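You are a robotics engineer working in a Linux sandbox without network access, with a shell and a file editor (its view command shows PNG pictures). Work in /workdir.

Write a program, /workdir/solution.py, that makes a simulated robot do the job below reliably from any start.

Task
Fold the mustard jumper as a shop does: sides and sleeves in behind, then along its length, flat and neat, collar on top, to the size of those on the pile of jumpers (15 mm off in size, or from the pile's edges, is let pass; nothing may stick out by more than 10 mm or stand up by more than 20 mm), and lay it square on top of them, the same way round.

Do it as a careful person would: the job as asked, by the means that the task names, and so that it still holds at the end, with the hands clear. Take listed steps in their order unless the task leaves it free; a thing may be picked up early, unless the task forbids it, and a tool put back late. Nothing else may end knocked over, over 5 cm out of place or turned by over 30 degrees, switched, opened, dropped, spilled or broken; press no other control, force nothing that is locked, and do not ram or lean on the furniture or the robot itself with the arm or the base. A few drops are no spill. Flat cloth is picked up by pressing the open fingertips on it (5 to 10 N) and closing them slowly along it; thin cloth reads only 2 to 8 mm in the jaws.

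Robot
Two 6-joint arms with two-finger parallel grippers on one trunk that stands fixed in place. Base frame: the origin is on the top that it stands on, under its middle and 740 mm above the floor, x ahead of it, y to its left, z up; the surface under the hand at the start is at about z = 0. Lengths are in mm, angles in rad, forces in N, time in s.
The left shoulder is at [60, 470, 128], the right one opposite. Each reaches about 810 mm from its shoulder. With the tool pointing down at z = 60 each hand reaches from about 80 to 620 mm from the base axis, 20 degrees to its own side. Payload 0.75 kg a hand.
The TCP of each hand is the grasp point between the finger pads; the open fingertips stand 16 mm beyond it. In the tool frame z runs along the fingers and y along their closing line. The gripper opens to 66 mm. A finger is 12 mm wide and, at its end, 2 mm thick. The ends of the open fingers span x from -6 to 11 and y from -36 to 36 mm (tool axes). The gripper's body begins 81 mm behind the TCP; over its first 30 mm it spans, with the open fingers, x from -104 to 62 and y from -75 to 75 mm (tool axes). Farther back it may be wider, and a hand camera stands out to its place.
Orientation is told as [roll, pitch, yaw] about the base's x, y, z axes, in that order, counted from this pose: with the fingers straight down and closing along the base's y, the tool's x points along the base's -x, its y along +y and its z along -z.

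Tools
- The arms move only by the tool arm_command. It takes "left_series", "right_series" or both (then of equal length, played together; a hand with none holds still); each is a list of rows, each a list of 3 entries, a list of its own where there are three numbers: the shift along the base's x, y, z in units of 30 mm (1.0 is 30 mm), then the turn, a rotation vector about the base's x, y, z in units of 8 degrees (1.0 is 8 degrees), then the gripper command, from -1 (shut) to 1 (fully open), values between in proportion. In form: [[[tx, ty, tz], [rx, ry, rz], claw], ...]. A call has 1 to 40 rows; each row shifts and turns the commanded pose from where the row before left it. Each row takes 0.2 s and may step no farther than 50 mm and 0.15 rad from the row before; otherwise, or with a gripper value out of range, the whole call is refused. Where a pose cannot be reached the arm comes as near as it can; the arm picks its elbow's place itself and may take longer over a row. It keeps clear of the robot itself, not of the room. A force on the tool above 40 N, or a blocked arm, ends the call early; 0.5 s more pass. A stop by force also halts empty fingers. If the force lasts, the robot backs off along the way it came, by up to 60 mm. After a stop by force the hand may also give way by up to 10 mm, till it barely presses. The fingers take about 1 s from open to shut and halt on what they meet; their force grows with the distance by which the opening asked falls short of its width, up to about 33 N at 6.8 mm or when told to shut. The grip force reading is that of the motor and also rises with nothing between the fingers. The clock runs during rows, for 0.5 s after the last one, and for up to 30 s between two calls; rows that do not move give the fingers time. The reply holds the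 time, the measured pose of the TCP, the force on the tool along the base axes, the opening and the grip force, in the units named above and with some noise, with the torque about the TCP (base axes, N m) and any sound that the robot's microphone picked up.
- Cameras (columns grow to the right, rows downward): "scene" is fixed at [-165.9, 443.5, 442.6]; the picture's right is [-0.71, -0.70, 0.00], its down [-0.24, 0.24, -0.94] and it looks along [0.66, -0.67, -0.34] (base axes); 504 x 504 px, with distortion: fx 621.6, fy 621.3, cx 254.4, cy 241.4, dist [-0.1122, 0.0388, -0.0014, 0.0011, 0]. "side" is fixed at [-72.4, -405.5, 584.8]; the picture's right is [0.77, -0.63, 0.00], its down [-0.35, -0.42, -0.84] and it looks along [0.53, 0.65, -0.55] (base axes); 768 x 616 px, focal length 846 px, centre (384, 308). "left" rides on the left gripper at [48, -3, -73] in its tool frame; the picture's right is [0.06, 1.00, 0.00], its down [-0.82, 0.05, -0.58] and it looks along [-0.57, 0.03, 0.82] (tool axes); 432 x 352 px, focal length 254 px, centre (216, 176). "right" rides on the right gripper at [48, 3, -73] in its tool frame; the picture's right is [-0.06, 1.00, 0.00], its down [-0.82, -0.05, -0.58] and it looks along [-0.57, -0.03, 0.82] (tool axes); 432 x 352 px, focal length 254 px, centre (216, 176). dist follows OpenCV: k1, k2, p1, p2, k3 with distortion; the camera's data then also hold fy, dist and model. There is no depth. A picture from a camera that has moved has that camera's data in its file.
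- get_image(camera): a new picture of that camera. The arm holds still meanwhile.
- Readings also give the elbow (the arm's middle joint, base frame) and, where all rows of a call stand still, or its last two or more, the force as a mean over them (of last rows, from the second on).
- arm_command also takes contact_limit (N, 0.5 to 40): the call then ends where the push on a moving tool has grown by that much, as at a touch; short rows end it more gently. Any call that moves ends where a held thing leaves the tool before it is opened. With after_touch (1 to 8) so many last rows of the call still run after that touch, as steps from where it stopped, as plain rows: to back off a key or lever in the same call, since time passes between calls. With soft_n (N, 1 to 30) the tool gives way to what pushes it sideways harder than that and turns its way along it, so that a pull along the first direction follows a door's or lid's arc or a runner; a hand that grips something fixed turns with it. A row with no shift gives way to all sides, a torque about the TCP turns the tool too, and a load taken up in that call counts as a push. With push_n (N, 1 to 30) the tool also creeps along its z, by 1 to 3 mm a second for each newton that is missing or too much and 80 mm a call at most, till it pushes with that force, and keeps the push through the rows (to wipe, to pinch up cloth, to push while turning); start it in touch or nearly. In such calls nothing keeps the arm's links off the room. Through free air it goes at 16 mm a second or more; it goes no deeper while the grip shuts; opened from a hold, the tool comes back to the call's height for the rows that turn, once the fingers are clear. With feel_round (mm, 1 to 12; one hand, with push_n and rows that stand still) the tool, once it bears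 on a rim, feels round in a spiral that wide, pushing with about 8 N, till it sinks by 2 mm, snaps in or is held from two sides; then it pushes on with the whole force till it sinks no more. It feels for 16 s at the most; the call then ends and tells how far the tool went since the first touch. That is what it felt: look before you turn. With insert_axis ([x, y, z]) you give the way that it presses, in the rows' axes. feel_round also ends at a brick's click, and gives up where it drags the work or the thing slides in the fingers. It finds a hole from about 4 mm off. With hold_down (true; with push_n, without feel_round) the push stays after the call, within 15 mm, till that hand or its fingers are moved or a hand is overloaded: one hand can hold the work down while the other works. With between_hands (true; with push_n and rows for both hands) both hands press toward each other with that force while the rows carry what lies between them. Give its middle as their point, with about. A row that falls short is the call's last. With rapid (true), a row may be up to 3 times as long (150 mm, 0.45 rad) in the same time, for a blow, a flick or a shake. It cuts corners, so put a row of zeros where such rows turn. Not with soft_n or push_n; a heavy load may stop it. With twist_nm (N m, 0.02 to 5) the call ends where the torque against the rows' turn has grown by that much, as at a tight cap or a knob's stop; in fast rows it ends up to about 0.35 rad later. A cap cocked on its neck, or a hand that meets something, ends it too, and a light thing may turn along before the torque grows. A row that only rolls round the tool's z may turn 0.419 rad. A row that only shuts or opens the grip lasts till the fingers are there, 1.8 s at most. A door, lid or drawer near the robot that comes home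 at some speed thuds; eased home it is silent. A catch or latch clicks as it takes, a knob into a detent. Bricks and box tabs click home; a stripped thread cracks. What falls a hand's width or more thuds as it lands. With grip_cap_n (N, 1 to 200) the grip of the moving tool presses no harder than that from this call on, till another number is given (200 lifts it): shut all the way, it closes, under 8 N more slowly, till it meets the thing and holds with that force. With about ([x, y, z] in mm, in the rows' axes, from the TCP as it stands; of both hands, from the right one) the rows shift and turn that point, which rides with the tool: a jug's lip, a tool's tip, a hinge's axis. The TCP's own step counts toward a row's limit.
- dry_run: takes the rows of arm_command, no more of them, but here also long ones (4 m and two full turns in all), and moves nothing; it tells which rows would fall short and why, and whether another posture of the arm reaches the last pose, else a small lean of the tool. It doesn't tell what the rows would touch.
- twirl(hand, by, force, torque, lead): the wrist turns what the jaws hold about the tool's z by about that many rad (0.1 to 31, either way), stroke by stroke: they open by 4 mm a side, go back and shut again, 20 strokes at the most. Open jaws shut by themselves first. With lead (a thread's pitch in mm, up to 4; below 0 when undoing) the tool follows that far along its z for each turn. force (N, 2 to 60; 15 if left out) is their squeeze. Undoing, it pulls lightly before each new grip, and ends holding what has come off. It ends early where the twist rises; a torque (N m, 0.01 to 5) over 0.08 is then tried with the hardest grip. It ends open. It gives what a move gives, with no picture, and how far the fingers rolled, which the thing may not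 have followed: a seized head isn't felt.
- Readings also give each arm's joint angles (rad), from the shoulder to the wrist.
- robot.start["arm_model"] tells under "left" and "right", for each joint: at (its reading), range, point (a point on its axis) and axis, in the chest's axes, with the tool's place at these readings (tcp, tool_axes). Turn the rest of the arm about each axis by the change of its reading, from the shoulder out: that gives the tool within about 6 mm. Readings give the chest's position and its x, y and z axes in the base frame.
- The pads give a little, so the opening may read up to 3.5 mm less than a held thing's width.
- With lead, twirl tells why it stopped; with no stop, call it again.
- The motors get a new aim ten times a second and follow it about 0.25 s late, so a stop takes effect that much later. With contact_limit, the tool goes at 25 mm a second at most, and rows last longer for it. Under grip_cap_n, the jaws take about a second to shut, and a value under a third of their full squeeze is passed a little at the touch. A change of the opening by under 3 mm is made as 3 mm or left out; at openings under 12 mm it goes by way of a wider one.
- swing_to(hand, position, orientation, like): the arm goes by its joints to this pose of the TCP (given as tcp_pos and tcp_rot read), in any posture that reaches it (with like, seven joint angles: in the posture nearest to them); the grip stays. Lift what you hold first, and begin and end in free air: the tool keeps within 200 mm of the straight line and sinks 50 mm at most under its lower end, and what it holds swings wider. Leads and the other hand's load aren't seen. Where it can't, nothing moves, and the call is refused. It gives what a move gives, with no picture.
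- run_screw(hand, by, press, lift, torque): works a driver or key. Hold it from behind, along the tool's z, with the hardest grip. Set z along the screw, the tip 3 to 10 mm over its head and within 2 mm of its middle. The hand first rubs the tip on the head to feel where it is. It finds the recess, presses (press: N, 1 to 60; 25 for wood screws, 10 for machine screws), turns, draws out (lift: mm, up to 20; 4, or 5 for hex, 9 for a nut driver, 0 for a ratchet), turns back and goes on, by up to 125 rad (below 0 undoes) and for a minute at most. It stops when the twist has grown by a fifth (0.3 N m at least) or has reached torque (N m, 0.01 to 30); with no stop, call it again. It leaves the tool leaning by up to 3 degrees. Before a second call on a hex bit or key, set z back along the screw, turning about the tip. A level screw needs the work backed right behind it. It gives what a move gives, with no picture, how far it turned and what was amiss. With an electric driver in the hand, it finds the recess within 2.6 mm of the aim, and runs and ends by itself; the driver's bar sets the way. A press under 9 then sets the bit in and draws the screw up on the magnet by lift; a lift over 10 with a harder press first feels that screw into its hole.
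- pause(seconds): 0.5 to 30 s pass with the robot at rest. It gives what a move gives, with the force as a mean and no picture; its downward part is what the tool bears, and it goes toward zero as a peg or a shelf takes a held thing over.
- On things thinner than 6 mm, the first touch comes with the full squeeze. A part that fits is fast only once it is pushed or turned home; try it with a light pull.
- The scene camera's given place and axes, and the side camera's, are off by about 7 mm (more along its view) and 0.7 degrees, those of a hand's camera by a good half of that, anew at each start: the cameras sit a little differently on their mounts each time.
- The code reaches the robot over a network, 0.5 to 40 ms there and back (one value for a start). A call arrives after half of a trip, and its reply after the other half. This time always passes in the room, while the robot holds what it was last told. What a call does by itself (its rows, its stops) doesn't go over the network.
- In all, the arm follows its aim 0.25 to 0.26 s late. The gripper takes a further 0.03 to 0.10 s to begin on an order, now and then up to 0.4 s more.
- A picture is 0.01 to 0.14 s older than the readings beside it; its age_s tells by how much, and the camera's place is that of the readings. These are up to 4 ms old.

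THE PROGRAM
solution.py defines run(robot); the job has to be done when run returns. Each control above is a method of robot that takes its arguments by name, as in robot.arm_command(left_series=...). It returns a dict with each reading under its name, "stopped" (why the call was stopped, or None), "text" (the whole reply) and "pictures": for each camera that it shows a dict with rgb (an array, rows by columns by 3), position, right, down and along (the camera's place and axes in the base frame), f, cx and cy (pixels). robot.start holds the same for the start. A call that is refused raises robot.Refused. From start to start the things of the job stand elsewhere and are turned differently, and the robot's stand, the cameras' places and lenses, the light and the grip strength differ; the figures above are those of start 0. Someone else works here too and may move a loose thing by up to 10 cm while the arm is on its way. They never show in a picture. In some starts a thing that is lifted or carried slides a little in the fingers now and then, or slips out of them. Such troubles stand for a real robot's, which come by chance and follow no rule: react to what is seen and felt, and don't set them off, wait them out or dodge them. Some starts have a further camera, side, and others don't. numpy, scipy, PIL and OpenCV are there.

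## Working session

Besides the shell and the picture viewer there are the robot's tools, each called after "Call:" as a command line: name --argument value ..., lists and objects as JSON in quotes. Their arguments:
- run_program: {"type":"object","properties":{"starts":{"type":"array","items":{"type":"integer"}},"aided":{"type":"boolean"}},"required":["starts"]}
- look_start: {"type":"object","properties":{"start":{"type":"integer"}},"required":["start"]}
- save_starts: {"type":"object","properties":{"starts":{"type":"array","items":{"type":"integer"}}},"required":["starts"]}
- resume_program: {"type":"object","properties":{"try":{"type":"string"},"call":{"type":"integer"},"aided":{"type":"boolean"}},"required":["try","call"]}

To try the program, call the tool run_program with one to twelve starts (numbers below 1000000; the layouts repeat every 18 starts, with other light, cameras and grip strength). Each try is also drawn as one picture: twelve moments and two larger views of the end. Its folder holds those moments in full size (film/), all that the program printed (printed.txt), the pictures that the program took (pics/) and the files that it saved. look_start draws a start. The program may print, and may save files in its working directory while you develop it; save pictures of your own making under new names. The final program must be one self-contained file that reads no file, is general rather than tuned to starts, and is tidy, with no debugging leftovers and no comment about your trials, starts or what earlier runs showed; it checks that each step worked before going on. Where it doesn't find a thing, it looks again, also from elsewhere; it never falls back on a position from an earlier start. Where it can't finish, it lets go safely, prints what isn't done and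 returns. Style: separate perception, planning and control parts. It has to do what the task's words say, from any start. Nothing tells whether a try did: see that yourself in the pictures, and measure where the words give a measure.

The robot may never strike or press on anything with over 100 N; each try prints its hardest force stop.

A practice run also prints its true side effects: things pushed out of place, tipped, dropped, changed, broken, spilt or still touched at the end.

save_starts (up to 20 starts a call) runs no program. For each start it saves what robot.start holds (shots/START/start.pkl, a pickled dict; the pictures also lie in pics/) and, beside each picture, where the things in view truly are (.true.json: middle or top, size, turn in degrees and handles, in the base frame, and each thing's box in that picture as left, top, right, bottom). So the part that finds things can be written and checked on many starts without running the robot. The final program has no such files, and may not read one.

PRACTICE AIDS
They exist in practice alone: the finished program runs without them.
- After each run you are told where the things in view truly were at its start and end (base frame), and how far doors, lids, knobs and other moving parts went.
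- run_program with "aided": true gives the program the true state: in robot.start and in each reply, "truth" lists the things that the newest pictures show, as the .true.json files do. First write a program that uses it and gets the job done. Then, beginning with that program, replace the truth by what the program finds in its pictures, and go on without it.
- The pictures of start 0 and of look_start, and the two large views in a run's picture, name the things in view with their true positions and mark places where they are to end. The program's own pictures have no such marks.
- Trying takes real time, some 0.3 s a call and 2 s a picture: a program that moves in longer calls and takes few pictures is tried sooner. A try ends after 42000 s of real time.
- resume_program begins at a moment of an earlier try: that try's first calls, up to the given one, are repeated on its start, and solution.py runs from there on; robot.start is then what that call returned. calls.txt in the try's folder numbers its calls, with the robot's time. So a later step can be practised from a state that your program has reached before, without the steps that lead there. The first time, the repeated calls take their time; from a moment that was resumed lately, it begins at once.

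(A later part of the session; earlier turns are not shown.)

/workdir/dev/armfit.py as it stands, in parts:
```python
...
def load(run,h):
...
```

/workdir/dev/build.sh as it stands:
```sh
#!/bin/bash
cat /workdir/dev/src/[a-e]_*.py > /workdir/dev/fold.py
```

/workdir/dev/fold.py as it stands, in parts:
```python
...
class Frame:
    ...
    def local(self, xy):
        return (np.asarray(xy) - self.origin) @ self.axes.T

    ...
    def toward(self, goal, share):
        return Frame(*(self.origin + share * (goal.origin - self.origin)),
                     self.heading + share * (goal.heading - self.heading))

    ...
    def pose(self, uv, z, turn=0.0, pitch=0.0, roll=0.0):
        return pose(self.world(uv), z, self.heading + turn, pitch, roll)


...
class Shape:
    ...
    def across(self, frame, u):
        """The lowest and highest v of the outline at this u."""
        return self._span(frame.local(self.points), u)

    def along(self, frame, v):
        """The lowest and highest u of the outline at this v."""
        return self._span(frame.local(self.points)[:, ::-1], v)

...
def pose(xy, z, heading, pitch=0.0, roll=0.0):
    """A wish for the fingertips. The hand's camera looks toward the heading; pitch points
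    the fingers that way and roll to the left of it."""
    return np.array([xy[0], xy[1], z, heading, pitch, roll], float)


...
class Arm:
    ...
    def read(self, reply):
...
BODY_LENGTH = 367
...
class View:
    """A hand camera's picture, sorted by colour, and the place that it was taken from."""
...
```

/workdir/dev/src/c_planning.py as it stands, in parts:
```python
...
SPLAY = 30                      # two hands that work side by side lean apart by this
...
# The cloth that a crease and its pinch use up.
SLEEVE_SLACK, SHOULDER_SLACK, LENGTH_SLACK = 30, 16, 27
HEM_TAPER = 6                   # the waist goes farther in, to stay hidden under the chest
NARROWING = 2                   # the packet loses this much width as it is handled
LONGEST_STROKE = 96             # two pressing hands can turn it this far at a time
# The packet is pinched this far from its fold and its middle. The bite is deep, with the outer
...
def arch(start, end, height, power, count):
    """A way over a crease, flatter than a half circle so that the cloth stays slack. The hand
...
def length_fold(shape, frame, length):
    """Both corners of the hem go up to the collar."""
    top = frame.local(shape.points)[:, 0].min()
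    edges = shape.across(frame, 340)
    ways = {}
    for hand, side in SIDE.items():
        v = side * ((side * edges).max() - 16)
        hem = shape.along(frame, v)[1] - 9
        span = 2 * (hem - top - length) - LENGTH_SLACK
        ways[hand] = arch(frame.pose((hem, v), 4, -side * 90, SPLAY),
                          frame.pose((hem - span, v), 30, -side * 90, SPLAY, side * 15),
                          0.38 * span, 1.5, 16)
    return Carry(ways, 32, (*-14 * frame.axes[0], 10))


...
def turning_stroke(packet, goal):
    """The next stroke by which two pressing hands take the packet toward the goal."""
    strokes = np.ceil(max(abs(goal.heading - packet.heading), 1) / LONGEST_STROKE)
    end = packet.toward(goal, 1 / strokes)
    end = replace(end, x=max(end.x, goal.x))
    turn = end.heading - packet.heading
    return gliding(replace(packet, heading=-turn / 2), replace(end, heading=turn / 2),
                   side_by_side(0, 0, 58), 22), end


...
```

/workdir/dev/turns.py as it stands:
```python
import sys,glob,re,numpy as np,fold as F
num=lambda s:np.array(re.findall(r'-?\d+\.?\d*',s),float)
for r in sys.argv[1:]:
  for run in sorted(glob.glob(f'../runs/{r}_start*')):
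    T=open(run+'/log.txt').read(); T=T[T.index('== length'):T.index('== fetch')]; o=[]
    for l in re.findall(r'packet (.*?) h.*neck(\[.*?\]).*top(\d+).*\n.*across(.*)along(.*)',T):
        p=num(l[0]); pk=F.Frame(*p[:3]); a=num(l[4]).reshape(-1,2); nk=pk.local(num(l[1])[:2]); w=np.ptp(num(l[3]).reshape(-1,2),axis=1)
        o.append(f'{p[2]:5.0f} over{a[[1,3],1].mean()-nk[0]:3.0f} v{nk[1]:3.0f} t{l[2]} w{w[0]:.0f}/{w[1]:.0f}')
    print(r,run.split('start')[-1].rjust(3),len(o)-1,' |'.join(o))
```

```bash
cd /workdir/dev; python - <<'E'
p='src/c_planning.py'; s=open(p).read()
a='''    strokes = np.ceil(max(abs(goal.heading - packet.heading), 1) / LONGEST_STROKE)
    end = packet.toward(goal, 1 / strokes)
'''
b='''    share = LONGEST_STROKE / max(abs(goal.heading - packet.heading), LONGEST_STROKE)
    end = packet.toward(goal, share)
'''
assert a in s; s=s.replace(a,b)
a='LONGEST_STROKE = 96 '; assert a in s; s=s.replace(a,'LONGEST_STROKE = 94 ')
a='''    top = frame.local(shape.points)[:, 0].min()
    edges = shape.across(frame, 340)
'''
b='''    place = shape.along(frame, 0)[0] + 2 * length + LENGTH_SLACK - BODY_LENGTH
    edges = shape.across(frame, 340)
'''
assert a in s; s=s.replace(a,b)
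a='''        span = 2 * (hem - top - length) - LENGTH_SLACK
        ways[hand] = arch(frame.pose((hem, v), 4, -side * 90, SPLAY),
                          frame.pose((hem - span, v), 30, -side * 90, SPLAY, side * 15),
                          0.38 * span, 1.5, 16)
'''
b='''        ways[hand] = arch(frame.pose((hem, v), 4, -side * 90, SPLAY),
                          frame.pose((place, v), 30, -side * 90, SPLAY, side * 15),
                          0.38 * (hem - place), 1.5, 16)
'''
assert a in s; s=s.replace(a,b)
a='LENGTH_SLACK = 30, 16, 27'; assert a in s; s=s.replace(a,'LENGTH_SLACK = 30, 16, 16')
open(p,'w').write(s)
E
./build.sh; awk 'length>100' fold.py; diff fold.py fold_056.txt; OMP_NUM_THREADS=1 python turns.py 057; cat pre.py | head -40
```

```text
610c610
< SLEEVE_SLACK, SHOULDER_SLACK, LENGTH_SLACK = 30, 16, 16
---
> SLEEVE_SLACK, SHOULDER_SLACK, LENGTH_SLACK = 30, 16, 27
613c613
< LONGEST_STROKE = 94             # two pressing hands can turn it this far at a time
---
> LONGEST_STROKE = 96             # two pressing hands can turn it this far at a time
739c739
<     place = shape.along(frame, 0)[0] + 2 * length + LENGTH_SLACK - BODY_LENGTH
---
>     top = frame.local(shape.points)[:, 0].min()
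744a745
>         span = 2 * (hem - top - length) - LENGTH_SLACK
746,747c747,748
<                           frame.pose((place, v), 30, -side * 90, SPLAY, side * 15),
<                           0.38 * (hem - place), 1.5, 16)
---
>                           frame.pose((hem - span, v), 30, -side * 90, SPLAY, side * 15),
>                           0.38 * span, 1.5, 16)
782,783c783,784
<     share = LONGEST_STROKE / max(abs(goal.heading - packet.heading), LONGEST_STROKE)
<     end = packet.toward(goal, share)
---
>     strokes = np.ceil(max(abs(goal.heading - packet.heading), 1) / LONGEST_STROKE)
>     end = packet.toward(goal, 1 / strokes)
057 200 2  -181 over 40 v  1 t60 w162/172 |  -94 over 39 v  7 t55 w157/169 |   -6 over 34 v  6 t51 w160/166
057 201 2  -184 over 28 v  1 t52 w172/176 |  -99 over 24 v 13 t49 w173/174 |   -2 over 11 v  5 t45 w171/170
057 206 2  -182 over 45 v  5 t51 w169/168 |  -95 over 31 v 12 t49 w165/169 |   -6 over 32 v  5 t47 w170/167
057 207 2  -181 over 48 v  6 t56 w164/172 |  -98 over 44 v  8 t54 w160/166 |   -4 over 46 v -1 t51 w165/164
057 209 2  -177 over 40 v-18 t51 w175/180 |  -94 over 33 v -6 t48 w173/177 |   -5 over 29 v-14 t49 w176/166
057 210 2  -180 over 39 v  5 t56 w173/178 |  -91 over 36 v  0 t54 w167/177 |   -7 over 39 v -2 t48 w169/172
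057 211 2  -174 over 46 v-13 t55 w175/178 |  -92 over 45 v-11 t51 w171/175 |   -4 over 47 v-12 t50 w173/171
057 213 3  -181 over 44 v  2 t53 w169/178 |  -99 over 38 v  1 t49 w166/177 |  -50 over 44 v-11 t51 w178/174 |   -8 over 50 v-12 t49 w173/174
057 214 3  -184 over 46 v  2 t52 w163/174 | -101 over 49 v 10 t50 w166/167 |  -57 over 43 v 11 t45 w177/170 |  -13 over 41 v 11 t45 w163/169
057 215 2  -175 over 39 v-12 t56 w173/183 |  -92 over 31 v-14 t51 w172/176 |   -3 over 43 v-27 t52 w174/169
057 216 2  -180 over 29 v  3 t55 w174/173 |  -93 over 18 v  8 t55 w164/174 |   -1 over 20 v -7 t51 w171/173
057 220 2  -179 over 44 v -5 t58 w168/167 |  -92 over 34 v -2 t56 w160/168 |   -3 over 38 v-11 t52 w157/156
"""pre.py RUN -> the packet before the transfer (both survey views), from a plain run's pictures."""
import sys,glob,json,numpy as np,cv2
rows=[]
def crop(f,W=330):
    im=cv2.imread(f); h=cv2.cvtColor(im,cv2.COLOR_BGR2HSV); m=((h[...,0]>16)&(h[...,0]<32)&(h[...,1]>150)&(h[...,2]>70)).astype(np.uint8)
    n,l,st,_=cv2.connectedComponentsWithStats(m); k=[i for i in range(1,n) if st[i,4]>.25*st[1:,4].max()]
    if k: x,y,w,hh=cv2.boundingRect(np.isin(l,k).astype(np.uint8)); im=im[max(0,y-12):y+hh+12,max(0,x-12):x+w+12]
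    k=min(W/im.shape[1],W/im.shape[0]); im=cv2.resize(im,None,fx=k,fy=k,interpolation=cv2.INTER_CUBIC); c=np.zeros((W,W,3),np.uint8); c[:im.shape[0],:im.shape[1]]=im[:W,:W]
    cv2.putText(c,f.split('start')[-1].replace('/pics/',' ')[:-4],(2,W-4),0,.45,(255,0,255),1); return c
for run in sorted(glob.glob(f'/workdir/runs/{sys.argv[1]}_start*')):
    fs=sorted(glob.glob(run+'/pics/*_right.png')); D=[json.load(open(f[:-4]+'.json')) for f in fs]
    i=max(i for i,d in enumerate(D) if d['position'][2]>300 and d['position'][1]<-200)
    rows.append(np.vstack([crop(fs[i-6]),crop(fs[i]),crop(run+f"/pics/{int(fs[i].split('/')[-1][:3])-1:03d}_left.png")]))
cv2.imwrite('/tmp/s.png',np.hstack(rows))
```

```bash
cd /workdir/dev; OMP_NUM_THREADS=1 timeout 550 python mock.py 3 9 2>&1 | tail -30
```

```text
3 [184.0, 0.0] (469,526,-1.0) -> (499,524,-4.5) END ['the jumper does not lie square on the pile', 'the jumper is not folded to the size of the pile'] t 326 real 27 calls 271 drags 5 reseen 0
     length pole 18 right [115. -36.  69.]
     turn pole 15 right [150. -14.  18.]
     lay clash 2 [392. 199. 126.] [352. 101. 127.]
     lay pole 1 right [166.  64. 294.]
     return pile 11 left [329. 203.  14.]
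9 [134.0, 0.0] (299,556,7.0) -> (330,561,7.8) END ['the jumper does not lie square on the pile', 'the jumper is not folded to the size of the pile'] t 323 real 27 calls 277 drags 5 reseen 0
     length pole 16 right [116. -39.  56.]
     turn pole 14 right [150. -16.  18.]
     lay clash 2 [224. 228. 194.] [204. 122. 195.]
     return pile 11 left [266. 118.  14.]
```

```bash
cd /workdir/dev; sed -i 's/LENGTH_SLACK = 30, 16, 16/LENGTH_SLACK = 30, 16, 17/' src/c_planning.py; ./build.sh; cp fold.py ../solution.py; cp fold.py fold_058.txt; diff ../solution.py fold_056.txt; python -m pyflakes ../solution.py 2>&1 | head; python -c "import ast;ast.parse(open('../solution.py').read())"
```

```text
610c610
< SLEEVE_SLACK, SHOULDER_SLACK, LENGTH_SLACK = 30, 16, 17
---
> SLEEVE_SLACK, SHOULDER_SLACK, LENGTH_SLACK = 30, 16, 27
613c613
< LONGEST_STROKE = 94             # two pressing hands can turn it this far at a time
---
> LONGEST_STROKE = 96             # two pressing hands can turn it this far at a time
739c739
<     place = shape.along(frame, 0)[0] + 2 * length + LENGTH_SLACK - BODY_LENGTH
---
>     top = frame.local(shape.points)[:, 0].min()
744a745
>         span = 2 * (hem - top - length) - LENGTH_SLACK
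746,747c747,748
<                           frame.pose((place, v), 30, -side * 90, SPLAY, side * 15),
<                           0.38 * (hem - place), 1.5, 16)
---
>                           frame.pose((hem - span, v), 30, -side * 90, SPLAY, side * 15),
>                           0.38 * span, 1.5, 16)
782,783c783,784
<     share = LONGEST_STROKE / max(abs(goal.heading - packet.heading), LONGEST_STROKE)
<     end = packet.toward(goal, share)
---
>     strokes = np.ceil(max(abs(goal.heading - packet.heading), 1) / LONGEST_STROKE)
>     end = packet.toward(goal, 1 / strokes)
python3.13: No module named pyflakes
```

Call:
run_program --starts '[217,218,219,221,222,223,224,225,226,227,228,229]'

```text
start 217: the program ran to its end; ended at 430 s after 338 calls; force stops 0; side effects: none; picture: runs/058_start217/film.png
truly, at the start (base frame, mm): mustard jumper middle [367.0, 0.0, 2.0], its own corners (two of the hem, then the upper outer ends) [[468.0, 353.0, 6.0], [468.0, -353.0, 6.0], [225.0, -164.0, 1.0], [225.0, 164.0, 1.0]], the middle of its top edge [184.0, 0.0, 2.0], 100% lying open; folded blue jumper middle [392.0, 544.0, 64.0], turned 108.0 degrees
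truly, at the end (base frame, mm): mustard jumper middle [422.0, 556.0, 92.0], its own corners (two of the hem, then the upper outer ends) [[461.0, 590.0, 101.0], [478.0, 522.0, 88.0], [352.0, 577.0, 85.0], [376.0, 525.0, 88.0]], the middle of its top edge [323.0, 529.0, 87.0], 22% lying open; folded blue jumper middle [396.0, 549.0, 64.0], turned 108.0 degrees; folded red jumper middle [394.0, 538.0, 38.0], turned 110.0 degrees; folded green jumper middle [401.0, 536.0, 13.0], turned 107.0 degrees
The jumper lies folded on the pile.

start 218: the program ran to its end; ended at 448 s after 346 calls; force stops 0; side effects: none; picture: runs/058_start218/film.png
truly, at the start (base frame, mm): mustard jumper middle [277.0, -64.0, 2.0], its own corners (two of the hem, then the upper outer ends) [[372.0, 291.0, 6.0], [384.0, -415.0, 6.0], [138.0, -231.0, 1.0], [133.0, 98.0, 1.0]], the middle of its top edge [94.0, -67.0, 2.0], 100% lying open
truly, at the end (base frame, mm): mustard jumper middle [299.0, 583.0, 92.0], its own corners (two of the hem, then the upper outer ends) [[333.0, 643.0, 92.0], [358.0, 569.0, 82.0], [240.0, 583.0, 88.0], [262.0, 541.0, 87.0]], the middle of its top edge [200.0, 538.0, 85.0], 22% lying open; folded blue jumper middle [272.0, 565.0, 64.0], turned 120.0 degrees; folded red jumper middle [267.0, 555.0, 38.0], turned 121.0 degrees; folded green jumper middle [275.0, 555.0, 13.0], turned 119.0 degrees
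The jumper lies folded on the pile.

start 219: the program ran to its end; ended at 422 s after 326 calls; force stops 0; side effects: none; picture: runs/058_start219/film.png
truly, at the start (base frame, mm): mustard jumper middle [367.0, 0.0, 2.0], its own corners (two of the hem, then the upper outer ends) [[468.0, 353.0, 6.0], [468.0, -353.0, 6.0], [225.0, -164.0, 1.0], [225.0, 164.0, 1.0]], the middle of its top edge [184.0, 0.0, 2.0], 100% lying open
truly, at the end (base frame, mm): mustard jumper middle [495.0, 531.0, 92.0], its own corners (two of the hem, then the upper outer ends) [[545.0, 553.0, 84.0], [542.0, 487.0, 94.0], [449.0, 569.0, 94.0], [451.0, 521.0, 83.0]], the middle of its top edge [389.0, 542.0, 90.0], 21% lying open; folded blue jumper middle [449.0, 529.0, 64.0], turned 91.0 degrees; folded red jumper middle [445.0, 526.0, 38.0], turned 92.0 degrees; folded green jumper middle [449.0, 526.0, 13.0], turned 89.0 degrees
the jumper does not lie square on the pile

start 221: the program ran to its end; ended at 444 s after 360 calls; force stops 0; side effects: none; picture: runs/058_start221/film.png
truly, at the start (base frame, mm): mustard jumper middle [417.0, -144.0, 2.0], its own corners (two of the hem, then the upper outer ends) [[506.0, 213.0, 6.0], [530.0, -493.0, 6.0], [281.0, -313.0, 1.0], [270.0, 15.0, 1.0]], the middle of its top edge [234.0, -150.0, 2.0], 100% lying open; folded blue jumper middle [425.0, 427.0, 64.0], turned 100.0 degrees; folded red jumper middle [422.0, 413.0, 38.0], turned 101.0 degrees; folded green jumper middle [429.0, 411.0, 13.0], turned 98.0 degrees
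truly, at the end (base frame, mm): mustard jumper middle [447.0, 433.0, 92.0], its own corners (two of the hem, then the upper outer ends) [[492.0, 480.0, 94.0], [501.0, 389.0, 84.0], [379.0, 447.0, 85.0], [416.0, 416.0, 84.0]], the middle of its top edge [340.0, 418.0, 87.0], 22% lying open; folded blue jumper middle [424.0, 431.0, 64.0], turned 93.0 degrees; folded red jumper middle [421.0, 427.0, 38.0], turned 93.0 degrees; folded green jumper middle [425.0, 428.0, 13.0], turned 90.0 degrees
The jumper lies folded on the pile.

start 222: the program ran to its end; ended at 435 s after 350 calls; force stops 0; side effects: none; picture: runs/058_start222/film.png
truly, at the start (base frame, mm): mustard jumper middle [367.0, -50.0, 2.0], its own corners (two of the hem, then the upper outer ends) [[468.0, 303.0, 6.0], [468.0, -403.0, 6.0], [225.0, -214.0, 1.0], [225.0, 114.0, 1.0]], the middle of its top edge [184.0, -50.0, 2.0], 100% lying open; folded blue jumper middle [336.0, 478.0, 64.0], turned 111.0 degrees; folded red jumper middle [333.0, 465.0, 38.0], turned 112.0 degrees; folded green jumper middle [340.0, 462.0, 13.0], turned 110.0 degrees
truly, at the end (base frame, mm): mustard jumper middle [366.0, 477.0, 91.0], its own corners (two of the hem, then the upper outer ends) [[391.0, 504.0, 84.0], [413.0, 448.0, 90.0], [298.0, 493.0, 82.0], [337.0, 444.0, 86.0]], the middle of its top edge [279.0, 441.0, 83.0], 23% lying open; folded blue jumper middle [337.0, 471.0, 64.0], turned 109.0 degrees; folded red jumper middle [335.0, 459.0, 38.0], turned 110.0 degrees; folded green jumper middle [341.0, 458.0, 13.0], turned 106.0 degrees
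The jumper lies folded on the pile.

start 223: the program ran to its end; ended at 449 s after 341 calls; force stops 0; side effects: none; picture: runs/058_start223/film.png
truly, at the start (base frame, mm): mustard jumper middle [406.0, -65.0, 2.0], its own corners (two of the hem, then the upper outer ends) [[511.0, 287.0, 6.0], [503.0, -419.0, 6.0], [263.0, -228.0, 1.0], [266.0, 101.0, 1.0]], the middle of its top edge [223.0, -63.0, 2.0], 100% lying open; folded blue jumper middle [449.0, 564.0, 64.0], turned 107.0 degrees; folded red jumper middle [446.0, 550.0, 38.0], turned 108.0 degrees; folded green jumper middle [453.0, 546.0, 13.0], turned 105.0 degrees
truly, at the end (base frame, mm): mustard jumper middle [471.0, 574.0, 93.0], its own corners (two of the hem, then the upper outer ends) [[506.0, 608.0, 90.0], [508.0, 531.0, 82.0], [421.0, 595.0, 90.0], [420.0, 558.0, 85.0]], the middle of its top edge [370.0, 583.0, 93.0], 21% lying open; folded blue jumper middle [446.0, 569.0, 64.0], turned 103.0 degrees; folded red jumper middle [444.0, 555.0, 38.0], turned 104.0 degrees; folded green jumper middle [450.0, 555.0, 13.0], turned 101.0 degrees
The jumper lies folded on the pile.

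start 224: the program ran to its end; ended at 448 s after 344 calls; force stops 0; side effects: none; picture: runs/058_start224/film.png
truly, at the start (base frame, mm): mustard jumper middle [305.0, -62.0, 2.0], its own corners (two of the hem, then the upper outer ends) [[368.0, 300.0, 6.0], [443.0, -403.0, 6.0], [182.0, -241.0, 1.0], [147.0, 86.0, 1.0]], the middle of its top edge [123.0, -82.0, 2.0], 100% lying open; folded green jumper middle [331.0, 524.0, 13.0], turned 79.0 degrees
truly, at the end (base frame, mm): mustard jumper middle [363.0, 516.0, 92.0], its own corners (two of the hem, then the upper outer ends) [[408.0, 560.0, 89.0], [407.0, 465.0, 90.0], [308.0, 548.0, 88.0], [318.0, 503.0, 88.0]], the middle of its top edge [259.0, 530.0, 91.0], 21% lying open; folded blue jumper middle [324.0, 524.0, 64.0], turned 85.0 degrees; folded red jumper middle [316.0, 524.0, 38.0], turned 86.0 degrees; folded green jumper middle [322.0, 520.0, 13.0], turned 83.0 degrees
the jumper does not lie square on the pile

start 225: the program ran to its end; ended at 468 s after 370 calls; force stops 0; side effects: none; picture: runs/058_start225/film.png
truly, at the start (base frame, mm): mustard jumper middle [317.0, 0.0, 2.0], its own corners (two of the hem, then the upper outer ends) [[418.0, 353.0, 6.0], [418.0, -353.0, 6.0], [175.0, -164.0, 1.0], [175.0, 164.0, 1.0]], the middle of its top edge [134.0, 0.0, 2.0], 100% lying open; folded blue jumper middle [299.0, 556.0, 64.0], turned 97.0 degrees
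truly, at the end (base frame, mm): mustard jumper middle [326.0, 555.0, 93.0], its own corners (two of the hem, then the upper outer ends) [[387.0, 597.0, 91.0], [376.0, 507.0, 86.0], [274.0, 569.0, 82.0], [245.0, 511.0, 83.0]], the middle of its top edge [213.0, 571.0, 78.0], 22% lying open; folded blue jumper middle [299.0, 554.0, 64.0], turned 99.0 degrees; folded red jumper middle [296.0, 541.0, 38.0], turned 100.0 degrees; folded green jumper middle [302.0, 544.0, 13.0], turned 96.0 degrees
The jumper lies folded on the pile.

start 226: the program ran to its end; ended at 401 s after 317 calls; force stops 0; side effects: none; picture: runs/058_start226/film.png
truly, at the start (base frame, mm): mustard jumper middle [377.0, -44.0, 2.0], its own corners (two of the hem, then the upper outer ends) [[494.0, 304.0, 6.0], [462.0, -402.0, 6.0], [228.0, -202.0, 1.0], [243.0, 126.0, 1.0]], the middle of its top edge [194.0, -36.0, 2.0], 100% lying open; folded blue jumper middle [329.0, 533.0, 64.0], turned 74.0 degrees; folded red jumper middle [324.0, 535.0, 38.0], turned 75.0 degrees; folded green jumper middle [329.0, 528.0, 13.0], turned 73.0 degrees
truly, at the end (base frame, mm): mustard jumper middle [358.0, 527.0, 91.0], its own corners (two of the hem, then the upper outer ends) [[392.0, 566.0, 83.0], [386.0, 470.0, 85.0], [305.0, 571.0, 92.0], [307.0, 507.0, 85.0]], the middle of its top edge [258.0, 550.0, 90.0], 22% lying open; folded blue jumper middle [326.0, 535.0, 64.0], turned 78.0 degrees; folded red jumper middle [321.0, 536.0, 38.0], turned 79.0 degrees; folded green jumper middle [327.0, 532.0, 13.0], turned 75.0 degrees
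The jumper lies folded on the pile.

start 227: the program ran to its end; ended at 121 s after 85 calls; force stops 0; side effects: none; picture: runs/058_start227/film.png
truly, at the start (base frame, mm): mustard jumper middle [402.0, -8.0, 2.0], its own corners (two of the hem, then the upper outer ends) [[506.0, 344.0, 6.0], [500.0, -362.0, 6.0], [259.0, -171.0, 1.0], [262.0, 157.0, 1.0]], the middle of its top edge [219.0, -6.0, 2.0], 100% lying open
truly, at the end (base frame, mm): mustard jumper middle [402.0, -8.0, 2.0], its own corners (two of the hem, then the upper outer ends) [[506.0, 344.0, 6.0], [500.0, -362.0, 6.0], [259.0, -171.0, 1.0], [262.0, 157.0, 1.0]], the middle of its top edge [219.0, -6.0, 2.0], 100% lying open; folded blue jumper middle [428.0, 588.0, 64.0], turned 109.0 degrees; folded red jumper middle [425.0, 575.0, 38.0], turned 110.0 degrees; folded green jumper middle [433.0, 571.0, 13.0], turned 107.0 degrees
could not find the jumper: the pictures of the jumper do not agree
not begun: measure the pile
not begun: fold the left sleeve
not begun: fold the right sleeve
not begun: fold the first side
not begun: fold the second side
not begun: fold it along its length
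not begun: turn the packet
not begun: bring the pile nearer
not begun: lay the packet on the pile
not begun: pat it flat
not begun: square it up

start 228: the program ran to its end; ended at 417 s after 334 calls; force stops 0; side effects: none; picture: runs/058_start228/film.png
truly, at the start (base frame, mm): mustard jumper middle [267.0, 50.0, 2.0], its own corners (two of the hem, then the upper outer ends) [[368.0, 403.0, 6.0], [368.0, -303.0, 6.0], [125.0, -114.0, 1.0], [125.0, 214.0, 1.0]], the middle of its top edge [84.0, 50.0, 2.0], 100% lying open
truly, at the end (base frame, mm): mustard jumper middle [321.0, 618.0, 93.0], its own corners (two of the hem, then the upper outer ends) [[357.0, 683.0, 92.0], [395.0, 584.0, 99.0], [248.0, 602.0, 89.0], [279.0, 587.0, 93.0]], the middle of its top edge [217.0, 570.0, 65.0], 22% lying open; folded blue jumper middle [308.0, 612.0, 64.0], turned 113.0 degrees; folded red jumper middle [305.0, 601.0, 38.0], turned 114.0 degrees; folded green jumper middle [311.0, 600.0, 13.0], turned 110.0 degrees
The jumper lies folded on the pile.

start 229: the program ran to its end; ended at 420 s after 314 calls; force stops 0; side effects: none; picture: runs/058_start229/film.png
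truly, at the start (base frame, mm): mustard jumper middle [340.0, -64.0, 2.0], its own corners (two of the hem, then the upper outer ends) [[383.0, 301.0, 6.0], [496.0, -396.0, 6.0], [226.0, -249.0, 1.0], [174.0, 76.0, 1.0]], the middle of its top edge [159.0, -93.0, 2.0], 100% lying open; folded blue jumper middle [373.0, 550.0, 64.0], turned 107.0 degrees
truly, at the end (base frame, mm): mustard jumper middle [403.0, 563.0, 92.0], its own corners (two of the hem, then the upper outer ends) [[442.0, 618.0, 92.0], [447.0, 546.0, 92.0], [351.0, 567.0, 85.0], [351.0, 530.0, 87.0]], the middle of its top edge [294.0, 541.0, 77.0], 21% lying open; folded blue jumper middle [384.0, 556.0, 64.0], turned 108.0 degrees; folded red jumper middle [381.0, 543.0, 38.0], turned 109.0 degrees; folded green jumper middle [388.0, 542.0, 13.0], turned 105.0 degrees
The jumper lies folded on the pile.
```

```bash
cd /workdir/dev; OMP_NUM_THREADS=1 python score2.py 058; cat caltest.py; ls ../runs/058_start227 ../runs/058_start227/pics | head -50
```

```text
217 near/far/right/left median [83, 89, 87, 89] max [93, 90, 92, 92] size 172x177 (183x184) turn -2.7 slab 174x169 W [173, 174, 177, 177, 177]
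218 near/far/right/left median [78, 100, 80, 90] max [90, 102, 90, 93] size 178x170 (192x183) turn -6.8 slab 171x166 W [156, 169, 171, 175, 177]
219 near/far/right/left median [63, 109, 77, 90] max [72, 111, 88, 93] size 172x167 (183x181) turn -4.2 slab 171x166 W [130, 164, 170, 174, 176]
221 near/far/right/left median [84, 90, 88, 84] max [91, 92, 92, 91] size 174x171 (183x183) turn 3.1 slab 170x167 W [161, 166, 172, 176, 182]
222 near/far/right/left median [87, 92, 89, 86] max [93, 95, 92, 91] size 179x175 (188x183) turn 0.5 slab 162x158 W [164, 173, 176, 176, 180]
223 near/far/right/left median [85, 91, 78, 86] max [105, 94, 90, 96] size 176x163 (199x186) turn -8.0 slab 177x172 W [158, 173, 169, 167, 172]
224 near/far/right/left median [70, 105, 83, 87] max [78, 107, 93, 88] size 175x170 (185x181) turn -0.9 slab 166x162 W [151, 167, 170, 172, 178]
225 near/far/right/left median [85, 85, 82, 88] max [95, 101, 92, 93] size 170x171 (196x185) turn -4.8 slab 168x164 W [168, 173, 172, 172, 177]
226 near/far/right/left median [80, 98, 83, 88] max [93, 103, 87, 89] size 178x171 (196x176) turn 4.6 slab 173x168 W [165, 173, 173, 170, 175]
227 -
228 near/far/right/left median [94, 82, 78, 83] max [101, 83, 86, 85] size 176x161 (184x171) turn -0.6 slab 169x165 W [158, 161, 159, 164, 170]
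229 near/far/right/left median [86, 88, 80, 85] max [93, 91, 90, 87] size 174x165 (184x177) turn -4.4 slab 169x165 W [160, 164, 166, 168, 171]
mean [ 81.3  93.6  82.2  86.9  91.2  97.2  90.2  90.9 159.  169.5 170.9 172.6
 176.3] sd [ 8.1  8.   4.1  2.3  8.7  8.   2.2  3.  10.6  4.4  4.5  3.9  3.5]
import pickle,glob,numpy as np,sys,re
import fold as F
np.set_printoptions(precision=1,suppress=True,linewidth=200)
for run in sorted(glob.glob(f'../runs/{sys.argv[1]}_start*')):
    arms={}; views=[]; truth=None
    for f in sorted(glob.glob(run+'/*_cal_*.pkl')):
        d=pickle.load(open(f,'rb')); a=pickle.loads(d['arm']); v=F.View(d['raw'],a); v.arm=arms.setdefault(a.hand,a); views.append(v)
        for t in d['truth'] or []:
            if 'must' in t['name']: truth=t
    shape,_=F.mustard_shape(views[:2],np.array([350,-40.]),2,carve=False)
    fr0,_=F.align(shape,F.CUT.points,F.Frame(*(shape.centroid-F.CUT.centroid),0))
    c=np.array(truth['own_corners'])[:,:2]; vv=c[0]-c[1]; yaw=F.bearing(vv)-90
    for w in map(int,sys.argv[2:]):
        F.TIP_WEIGHT=w
        for v in views: v.correct(np.zeros(15))
        e,fr=F.calibrate(arms,views,fr0); o=''
        for h in F.HANDS:
            own=[v for v in views if v.arm.hand==h]; m=own[0].at_fingertips(F.tip_corners(own))-F.TIP_CORNERS
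            o+=f' {h[0]} tip{m.mean(0)} w{m[2:,1].mean()-m[:2,1].mean():.1f} mount{e[h][9:12]}{np.degrees(e[h][12:])}'
        print(run[-2:],w,'neck err',fr.origin-truth['neck'][:2],f'{fr.heading-yaw:.1f}',o)
../runs/058_start227:
calls.txt
film
film.png
pics
printed.txt
solution.py

../runs/058_start227/pics:
000_left.json
000_left.png
000_right.json
000_right.png
000_scene.json
000_scene.png
000_side.json
000_side.png
002_left.json
002_left.png
003_right.json
003_right.png
006_left.json
006_left.png
007_right.json
007_right.png
009_left.json
009_left.png
010_right.json
010_right.png
012_left.json
012_left.png
013_right.json
013_right.png
016_left.json
016_left.png
017_right.json
017_right.png
019_left.json
019_left.png
020_right.json
020_right.png
022_left.json
022_left.png
023_right.json
023_right.png
026_left.json
026_left.png
027_right.json
027_right.png
029_left.json
```

View /tmp/s.png

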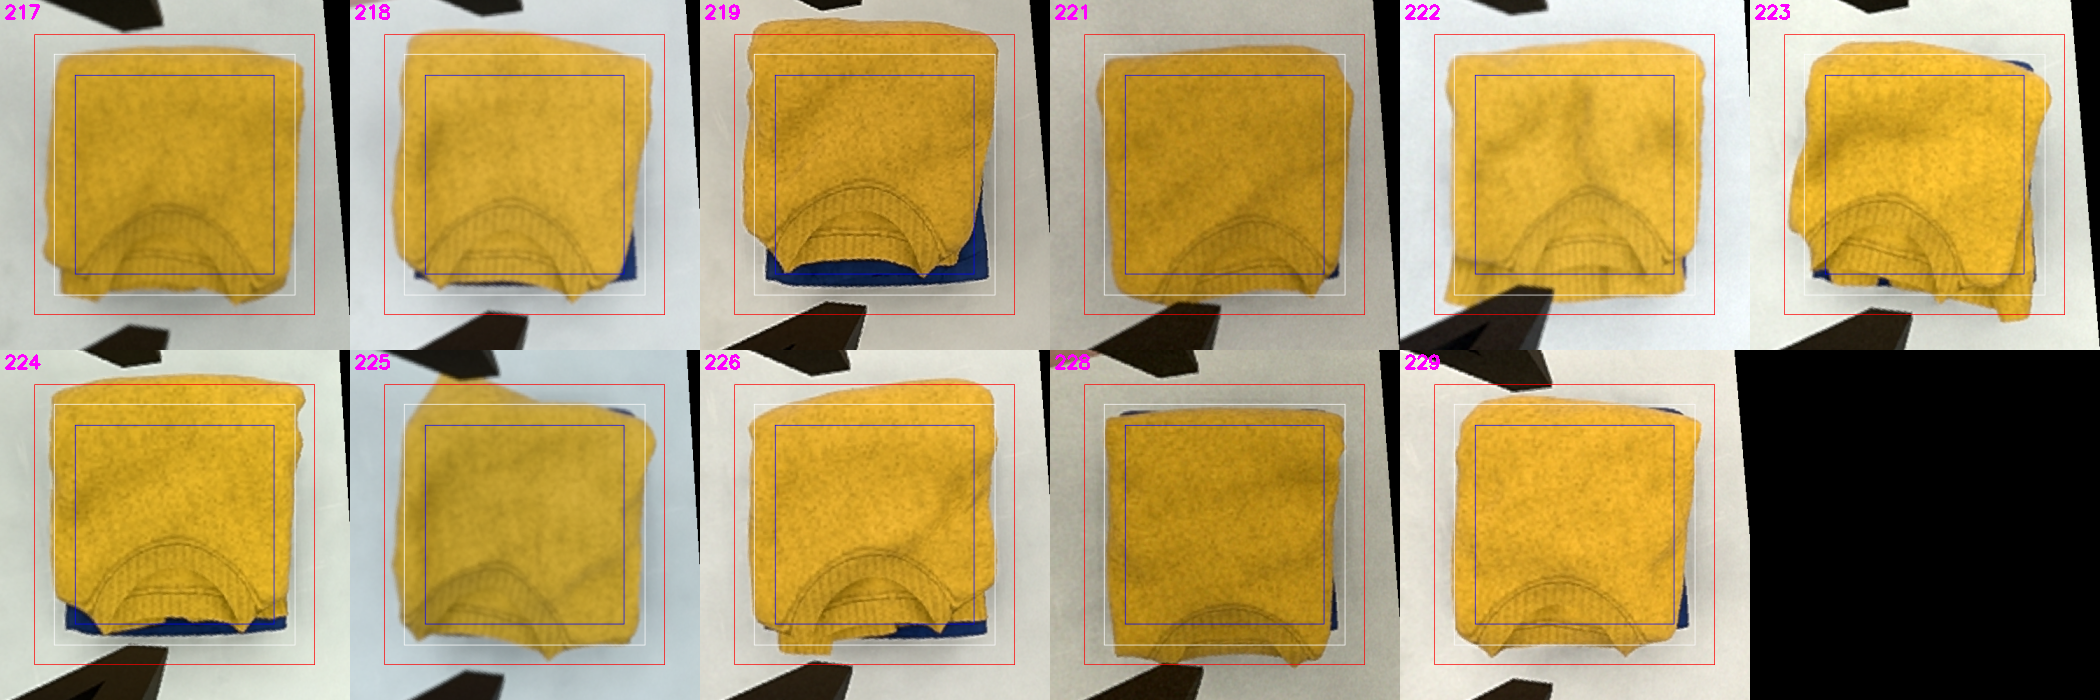

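```bash
cd /workdir/dev; OMP_NUM_THREADS=1 python score2.py 056; cp /tmp/s.png /tmp/s056.png; OMP_NUM_THREADS=1 python score.py 057 | tail -14; cat ../runs/058_start227/calls.txt | head -30; cat ../runs/058_start227/pics/006_left.json; cat seq.py; cat wrap.py | head -120
```

```text
199 near/far/right/left median [84, 90, 81, 89] max [93, 91, 88, 93] size 174x170 (184x181) turn -4.2 slab 171x167 W [163, 168, 170, 172, 172]
200 near/far/right/left median [95, 81, 89, 88] max [103, 82, 90, 93] size 176x177 (186x183) turn -0.0 slab 170x166 W [180, 181, 178, 175, 176]
201 near/far/right/left median [80, 93, 84, 91] max [90, 99, 90, 92] size 173x175 (189x183) turn -2.6 slab 165x161 W [170, 173, 176, 177, 182]
202 near/far/right/left median [85, 83, 88, 84] max [96, 84, 93, 88] size 168x172 (180x181) turn -2.0 slab 174x169 W [172, 173, 172, 175, 172]
203 near/far/right/left median [83, 88, 84, 88] max [96, 90, 86, 91] size 171x172 (186x176) turn 0.5 slab 165x162 W [169, 173, 173, 170, 174]
204 near/far/right/left median [90, 89, 91, 85] max [92, 91, 93, 90] size 179x175 (183x183) turn 1.5 slab 163x159 W [162, 175, 176, 179, 179]
205 near/far/right/left median [79, 92, 79, 88] max [89, 94, 85, 92] size 171x167 (183x177) turn -2.6 slab 174x169 W [164, 167, 168, 166, 170]
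206 near/far/right/left median [92, 93, 76, 87] max [103, 94, 93, 93] size 185x163 (196x185) turn -6.4 slab 168x164 W [165, 167, 164, 168, 176]
207 near/far/right/left median [79, 97, 83, 89] max [87, 99, 92, 91] size 176x172 (187x182) turn -4.2 slab 167x163 W [159, 166, 172, 175, 175]
208 near/far/right/left median [89, 84, 81, 88] max [95, 85, 85, 89] size 173x169 (180x174) turn -1.1 slab 171x166 W [166, 170, 169, 165, 172]
209 near/far/right/left median [90, 87, 88, 87] max [101, 89, 89, 89] size 177x175 (190x178) turn 2.5 slab 168x164 W [171, 176, 174, 175, 176]
212 near/far/right/left median [90, 83, 81, 92] max [98, 84, 88, 94] size 173x173 (182x182) turn -2.1 slab 173x168 W [165, 170, 173, 175, 180]
mean [ 86.3  88.3  83.8  87.9  95.3  90.2  89.3  91.1 167.5 172.2 172.5 173.2
 175.7] sd [5.2 4.7 4.1 2.1 5.  5.4 2.9 1.7 5.3 4.1 3.8 4.1 3.4]
200 near/far/right/left median [84, 87, 84, 80] max [95, 88, 89, 85] size 172x164 top42 neck[-83, 7] z86
201 near/far/right/left median [86, 92, 89, 87] max [93, 94, 96, 89] size 178x176 top37 neck[-88, 1] z78
206 near/far/right/left median [81, 88, 81, 87] max [89, 90, 84, 89] size 170x168 top42 neck[-80, 6] z85
207 near/far/right/left median [79, 87, 84, 86] max [84, 91, 86, 91] size 166x170 top45 neck[-71, 9] z84
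209 near/far/right/left median [85, 87, 89, 84] max [96, 92, 93, 89] size 172x174 top39 neck[-87, -16] z85
210 near/far/right/left median [85, 88, 87, 90] max [94, 90, 91, 91] size 174x178 top38 neck[-81, 7] z90
211 near/far/right/left median [75, 99, 85, 80] max [84, 100, 90, 87] size 174x166 top38 neck[-70, -10] z88
213 near/far/right/left median [84, 91, 89, 87] max [102, 95, 90, 89] size 176x176 top38 neck[-76, -14] z97
214 near/far/right/left median [86, 87, 77, 90] max [96, 89, 83, 94] size 174x167 top44 neck[-78, 25] z96
215 near/far/right/left median [80, 90, 88, 89] max [90, 91, 93, 91] size 171x178 top38 neck[-78, -14] z88
216 near/far/right/left median [83, 89, 81, 91] max [94, 95, 92, 94] size 172x173 top40 neck[-83, 11] z79
220 near/far/right/left median [86, 82, 83, 82] max [95, 87, 87, 86] size 169x166 top44 neck[-85, -2] z85
1 3.3 s arm_command
2 3.3 s get_image
3 3.4 s get_image
4 7.2 s arm_command
5 7.2 s get_image
6 7.3 s get_image
7 9.5 s arm_command
8 9.6 s get_image
9 9.6 s get_image
10 12.1 s arm_command
11 12.1 s get_image
12 12.2 s get_image
13 15.1 s arm_command
14 15.1 s get_image
15 15.2 s get_image
16 17.9 s arm_command
17 17.9 s get_image
18 18.0 s get_image
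19 20.0 s arm_command
20 20.0 s get_image
21 20.1 s get_image
22 32.6 s arm_command
23 32.6 s get_image
24 32.7 s get_image
25 36.6 s arm_command
26 36.7 s get_image
27 36.8 s get_image
28 39.0 s arm_command
29 39.1 s get_image
30 39.1 s get_image
{"position": [307.9, 183.8, 357.7], "right": [-0.0572, 0.9683, -0.2433], "down": [0.9366, 0.1364, 0.3229], "along": [0.3459, -0.2093, -0.9146], "f": 253.7, "cx": 216.0, "cy": 176.0, "age_s": 0.092}import sys,glob,cv2,numpy as np
run=sys.argv[1]; a,b=map(int,sys.argv[2:4]); fs=[f for f in sorted(glob.glob(f'/workdir/runs/{run}/pics/*.png')) if a<=int(f.split('/')[-1][:3])<=b and (len(sys.argv)<5 or sys.argv[4] in f)]
ims=[]
for f in fs:
    im=cv2.resize(cv2.imread(f),(400,326)); cv2.putText(im,f.split('/')[-1][:-4],(4,18),0,.6,(255,0,255),2); ims.append(im)
while len(ims)%5: ims.append(ims[0]*0)
cv2.imwrite('/tmp/s.png',np.vstack([np.hstack(ims[i:i+5]) for i in range(0,len(ims),5)]))
"""Development wrapper: logging, snapshots and checkpoints round fold.Job."""
import os,sys,time,pickle,traceback,shutil,numpy as np
import fold as F
np.set_printoptions(linewidth=220,suppress=True,precision=1)
S=dict(n=0,calls=0,t=0,truth=None,snap=True,step='')
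def log(*a): print(*a,file=S['log'],flush=True)
def fr(f): return f'({f.x:.0f},{f.y:.0f},{f.heading:.1f})'
def bx(b): return f'{fr(b.frame)} {b.length:.0f}x{b.width:.0f} h{b.height:.0f}'
class Proxy:
    def __init__(s,robot): s.r=robot; s.start=robot.start; s.Refused=robot.Refused
    def arm_command(s,**k):
        S['calls']+=1; r=s.r.arm_command(**k); S['t']=r['t']
        for l in r['text'].split('\n'):
            if l and not l.startswith(('t:','left_','right_','chest','left joints','right joints','stopped in','stops so far','truth')): log('   TEXT',l[:200])
        return r
    def swing_to(s,**k):
        S['calls']+=1
        try: r=s.r.swing_to(**k)
        except s.Refused as e: log('   SWING refused',e); raise
        S['t']=r['t']; log('   SWING',k['hand'],k['position'],r[k['hand']+'_tcp_pos'],r['stopped']); return r
    def get_image(s,camera):
        S['calls']+=1; r=s.r.get_image(camera=camera); S['truth']=r.get('truth'); S['pic']=r['pictures'][camera]; return r
def dump(tag,**d):
    if S['snap']: pickle.dump(dict(d,truth=S['truth']),open(f"{S['n']:03d}_{tag}.pkl",'wb')); S['n']+=1
def snap(robot,tag,cams=('side',)):
    if not S['snap']: return
    for c in cams:
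        if c not in S['cams']: c='scene'
        robot.get_image(camera=c); dump(f'{tag}_{c}',pic=S['pic'])
def truth():
    o=[]
    for t in S['truth'] or []:
        if 'must' in t['name']: o.append(f"M neck{np.int_(t['neck']).tolist()} c{np.int_(t['centre']).tolist()} top{t['top_z']:.0f}")
        elif 'folded' in t['name']: o.append(f"{t['name'][7]}({t['centre'][0]:.0f},{t['centre'][1]:.0f},{t['yaw']-90:.0f})")
    return ' T:'+' '.join(o) if o else ''
def after(obj,name,fn):
    old=getattr(obj,name)
    def new(*a,**k):
        r=old(*a,**k); fn(r,*a,**k); return r
    setattr(obj,name,new)
def state(H,hs): return ' '.join(f"|{h[0]} {np.int_(a.tips).tolist()} e{np.round(a.tips-H.aim[h][:3]).astype(int).tolist()} F{a.support:.0f} g{a.gap:.1f}" for h in hs for a in [H.arms[h]])
def patch():
    if S.get('patched'): return
    S['patched']=1
    def looked(v,H,hand):
        p=dict(S['pic']); p.update(position=v.position,right=v.axes[:,0],down=v.axes[:,1],along=v.axes[:,2]); S['last']=S.get('last',[])[-1:]+[p]
        dump(f"{S['step']}_{hand}",pic=p,raw=S['pic'],arm=pickle.dumps(v.arm))
    after(F.Hands,'look',looked)
    after(F.Hands,'press',lambda r,H,g,*a:log('  press',state(H,g)))
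    after(F.Hands,'holding',lambda r,H,hs:log('  hold',state(H,hs)))
    after(F.Hands,'shove',lambda r,H,h,w:log('  shoved',w[1].round().tolist(),w[-2].round().tolist()))
    def moved(r,H,ways,step=45,**k):
        if step in(8,16,18): log('   slid',state(H,ways))
        if step==25 and S['step'] in S.get('snaplaid',()) and H.opening[next(iter(ways))]==0: snap(H.robot,S['step']+'_laid')
    after(F.Hands,'move',moved)
    def cmds(r,H,hand,wishes):
        a=H.arms[hand]; q=a.joints; worst=(3,)
        if max(a.stretch(w) for w in wishes)<600 and not os.environ.get('ALL'): return
        for w in wishes:
            R=F.rotation(H.trim[hand][3:])@a.leaned(w); t,A,q=a.command_for(w[:3]+H.trim[hand][:3],R,q); t,A=a.truly(t,A,q,a.errors)
            m=np.linalg.norm(t+A@F.FINGERTIPS-w[:3]-H.trim[hand][:3]); k=np.degrees(np.linalg.norm(F.turn_between(A,R)))
            if m+k>worst[0]: worst=(m+k,round(m),round(k),w.round().tolist(),q.round(2).tolist())
        if len(worst)>1: log('   IK',S['step'],hand,*worst[1:])
    if os.environ.get('ALL'): after(F.Hands,'_commands',cmds)
    after(F,'mismatch',lambda r,*a:log(f'  mismatch {r:.3f}') if r>.01 else 0)
    after(F,'calibrate',lambda r,*a:log('  cal',fr(r[1]),*[f"{np.degrees(e[:9])} {e[9:12]}" for e in r[0].values()],truth()))
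    after(F,'mustard_shape',lambda r,*a,**k:(log(f'  seen {r[1]:.2f}') if r[1]<.95 else 0))
    after(F,'align',lambda r,*a:log(f'  align {fr(r[0])} miss {r[1]:.1f}',truth()))
    after(F,'top_box',lambda r,*a:log('  top',r and bx(r),truth()))
    def bul(r,v,b,hw):
        P=b.frame.local(v.cast(v.edge(v.mustard),b.height)); P=P[np.abs(P).max(1)<140]; cut=lambda u:(lambda c:[int(c.min()),int(c.max())] if len(c) else [])(P[np.abs(P[:,0]-u)<5,1])
        log(f'  bulges {hw:.0f}',(r[:,1]<0).sum(),(r[:,1]>0).sum(),np.int_([P[:,1].min(),P[:,1].max()]),*[cut(u) for u in(-62,-35,0,35,62)])
    after(F,'bulges',bul)
    after(F,'far_end',lambda r,v,m,b:log(f'  far {r:.1f} of {b.length/2:.1f}'))
    after(F.Job,'survey',lambda r,J,c,hw,st,z:dump(f"{S['step']}_map",pics=S['last'],shape=r.points,z=z))
    def spans(J,us,vs,f):
        def t(fn,x):
            try: return np.round(fn(f,x)).astype(int).tolist()
            except F.Setback: return [0,0]
        log('  across',*[t(J.shape.across,u) for u in us],'along',*[t(J.shape.along,v) for v in vs])
    def lj(r,J):
        if J.shape is not S.get('shape') and len(J.open_sides)<2: log('  frame',fr(J.frame),truth() if not J.open_sides else ''); spans(J,(45,80,130,200,280,345),(-50,0,50),J.frame)
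        S['shape']=J.shape
    after(F.Job,'look_at_jumper',lj)
    def lp(r,J):
        if J.shape is not S.get('shape'): log('  packet',bx(J.packet),truth()); spans(J,(-65,0,60),(-70,-48,0,48,70),J.frame)
        S['shape']=J.shape
    after(F.Job,'look_at_packet',lp)
    old=F.Setback.__init__
    def init(s,*a): old(s,*a); log('  SETBACK',*a)
    F.Setback.__init__=init
def variant(): return int(os.getcwd().split('start')[-1].split('_')[0])
NAMES='cal pile sleeveL sleeveR side1 side2 length turn fetch lay pat square return clear'.split()
def run(robot,ck=None,until=None,snaps=True,hook=None):
    S['log']=open('log.txt','a'); S['snap']=snaps; patch(); T=time.time(); P=Proxy(robot); S['calls']=0
    if snaps: shutil.copy(F.__file__,'fold_copy.txt')
    if ck:
        J,keep=pickle.load(open(ck,'rb')); S.update(keep); J.hands.robot=P; first=NAMES.index(ck.split('ck_')[-1][:-3])
    else: J=F.Job(P); first=0; S['cams']=list(robot.start['pictures'])
    steps=J.steps()+[('return',J.return_pile),('clear',J.clear_hands)]
    try:
        for name,(text,step) in list(zip(NAMES,steps))[first:]:
            if name==until: break
            if J.flaws and J.flaws[-1].startswith('could not') and name not in('return','clear') or name=='return' and not J.home: continue
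            S['step']=name; log(f"== {name} call {S['calls']} t {S['t']:.0f} real {time.time()-T:.0f}")
            if snaps:
                J.hands.robot=None; pickle.dump((J,{k:S[k] for k in('n','calls','cams')}),open(f'ck_{name}.pk','wb')); J.hands.robot=P
            if hook: hook(J,name)
            J.attempt(text,step)
            if name not in('cal','pile','fetch'): snap(P,name+'_end')
        if until and snaps:
            log(f"== {until} call {S['calls']}"); J.hands.robot=None; pickle.dump((J,{k:S[k] for k in('n','calls','cams')}),open(f'ck_{until}.pk','wb')); J.hands.robot=P
    except Exception: log(traceback.format_exc())
    log('END',J.flaws,f"t {S['t']:.0f} real {time.time()-T:.0f}",truth())
    return J
```

```bash
cd /workdir/dev; python - <<'E'
import cv2,glob,numpy as np
fs=sorted(glob.glob('../runs/058_start227/pics/0*_left.png'))[1:8]; gs=sorted(glob.glob('../runs/058_start227/pics/0*_right.png'))[1:8]
im=np.vstack([np.hstack([cv2.imread(f) for f in x]) for x in (fs,gs)])
cv2.imwrite('/tmp/c.png',cv2.resize(im,None,fx=.66,fy=.66,interpolation=cv2.INTER_AREA))
E
```

```text
(no output)
```

View /tmp/c.png

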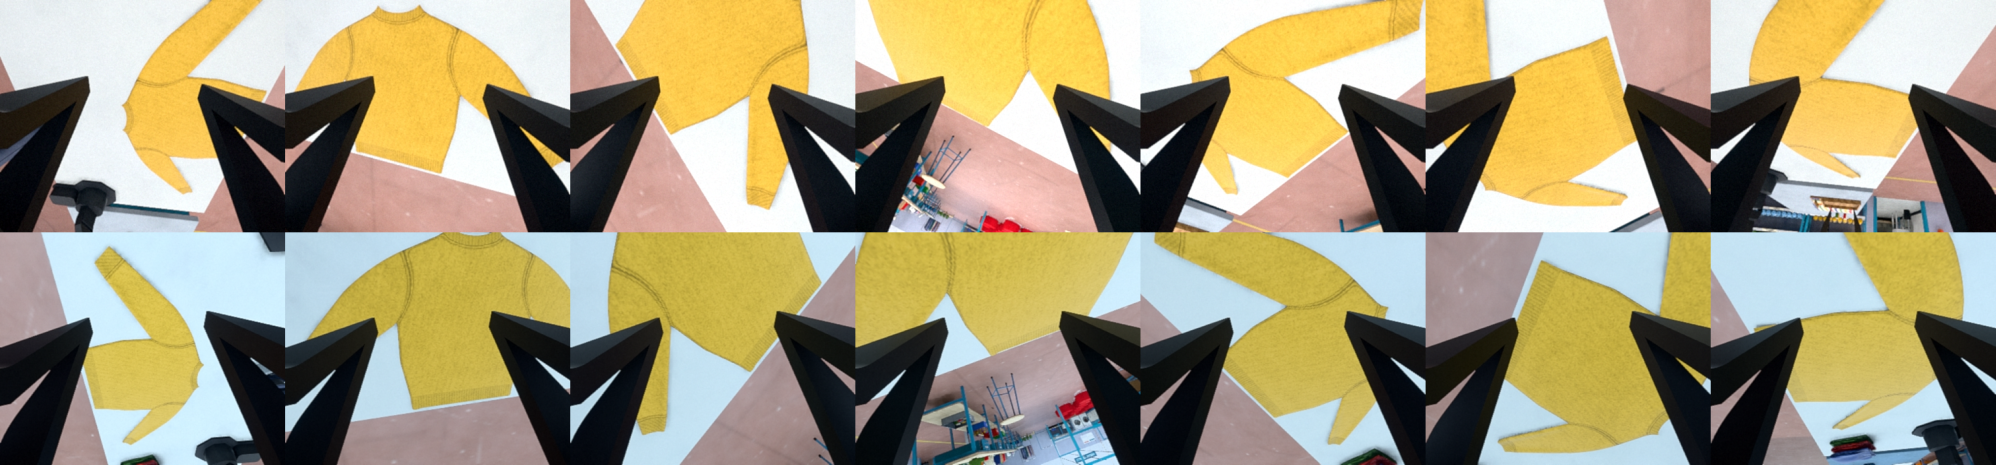

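```bash
cd /workdir/dev; cat > masks.py <<'E'
import sys,glob,json,numpy as np,cv2,fold as F
class NoArm:
    joints=None; read_axes=np.eye(3); read_tcp=np.zeros(3); errors=np.zeros(15)
    def truly(s,p,a,j,e): return p,a
def view(f):
    d=json.load(open(f[:-4]+'.json')); d['rgb']=cv2.imread(f)[:,:,::-1].copy(); v=F.View(d,NoArm()); v.rgb=cv2.resize(d['rgb'],None,fx=2,fy=2,interpolation=cv2.INTER_CUBIC); v.name=f; return v
if __name__=='__main__':
    rows=[]
    for h in F.HANDS:
        r=[]
        for f in sorted(glob.glob(f'../runs/{sys.argv[1]}/pics/0*_{h}.png'))[1:8]:
            v=view(f); im=v.rgb.copy(); im[v.mustard]=im[v.mustard]//2+np.uint8([0,0,120]); r.append(cv2.resize(im,None,fx=.33,fy=.33,interpolation=cv2.INTER_AREA))
        rows.append(np.hstack(r))
    cv2.imwrite('/tmp/c.png',np.vstack(rows)[:,:,::-1])
E
python masks.py 058_start227
```

```text
(no output)
```

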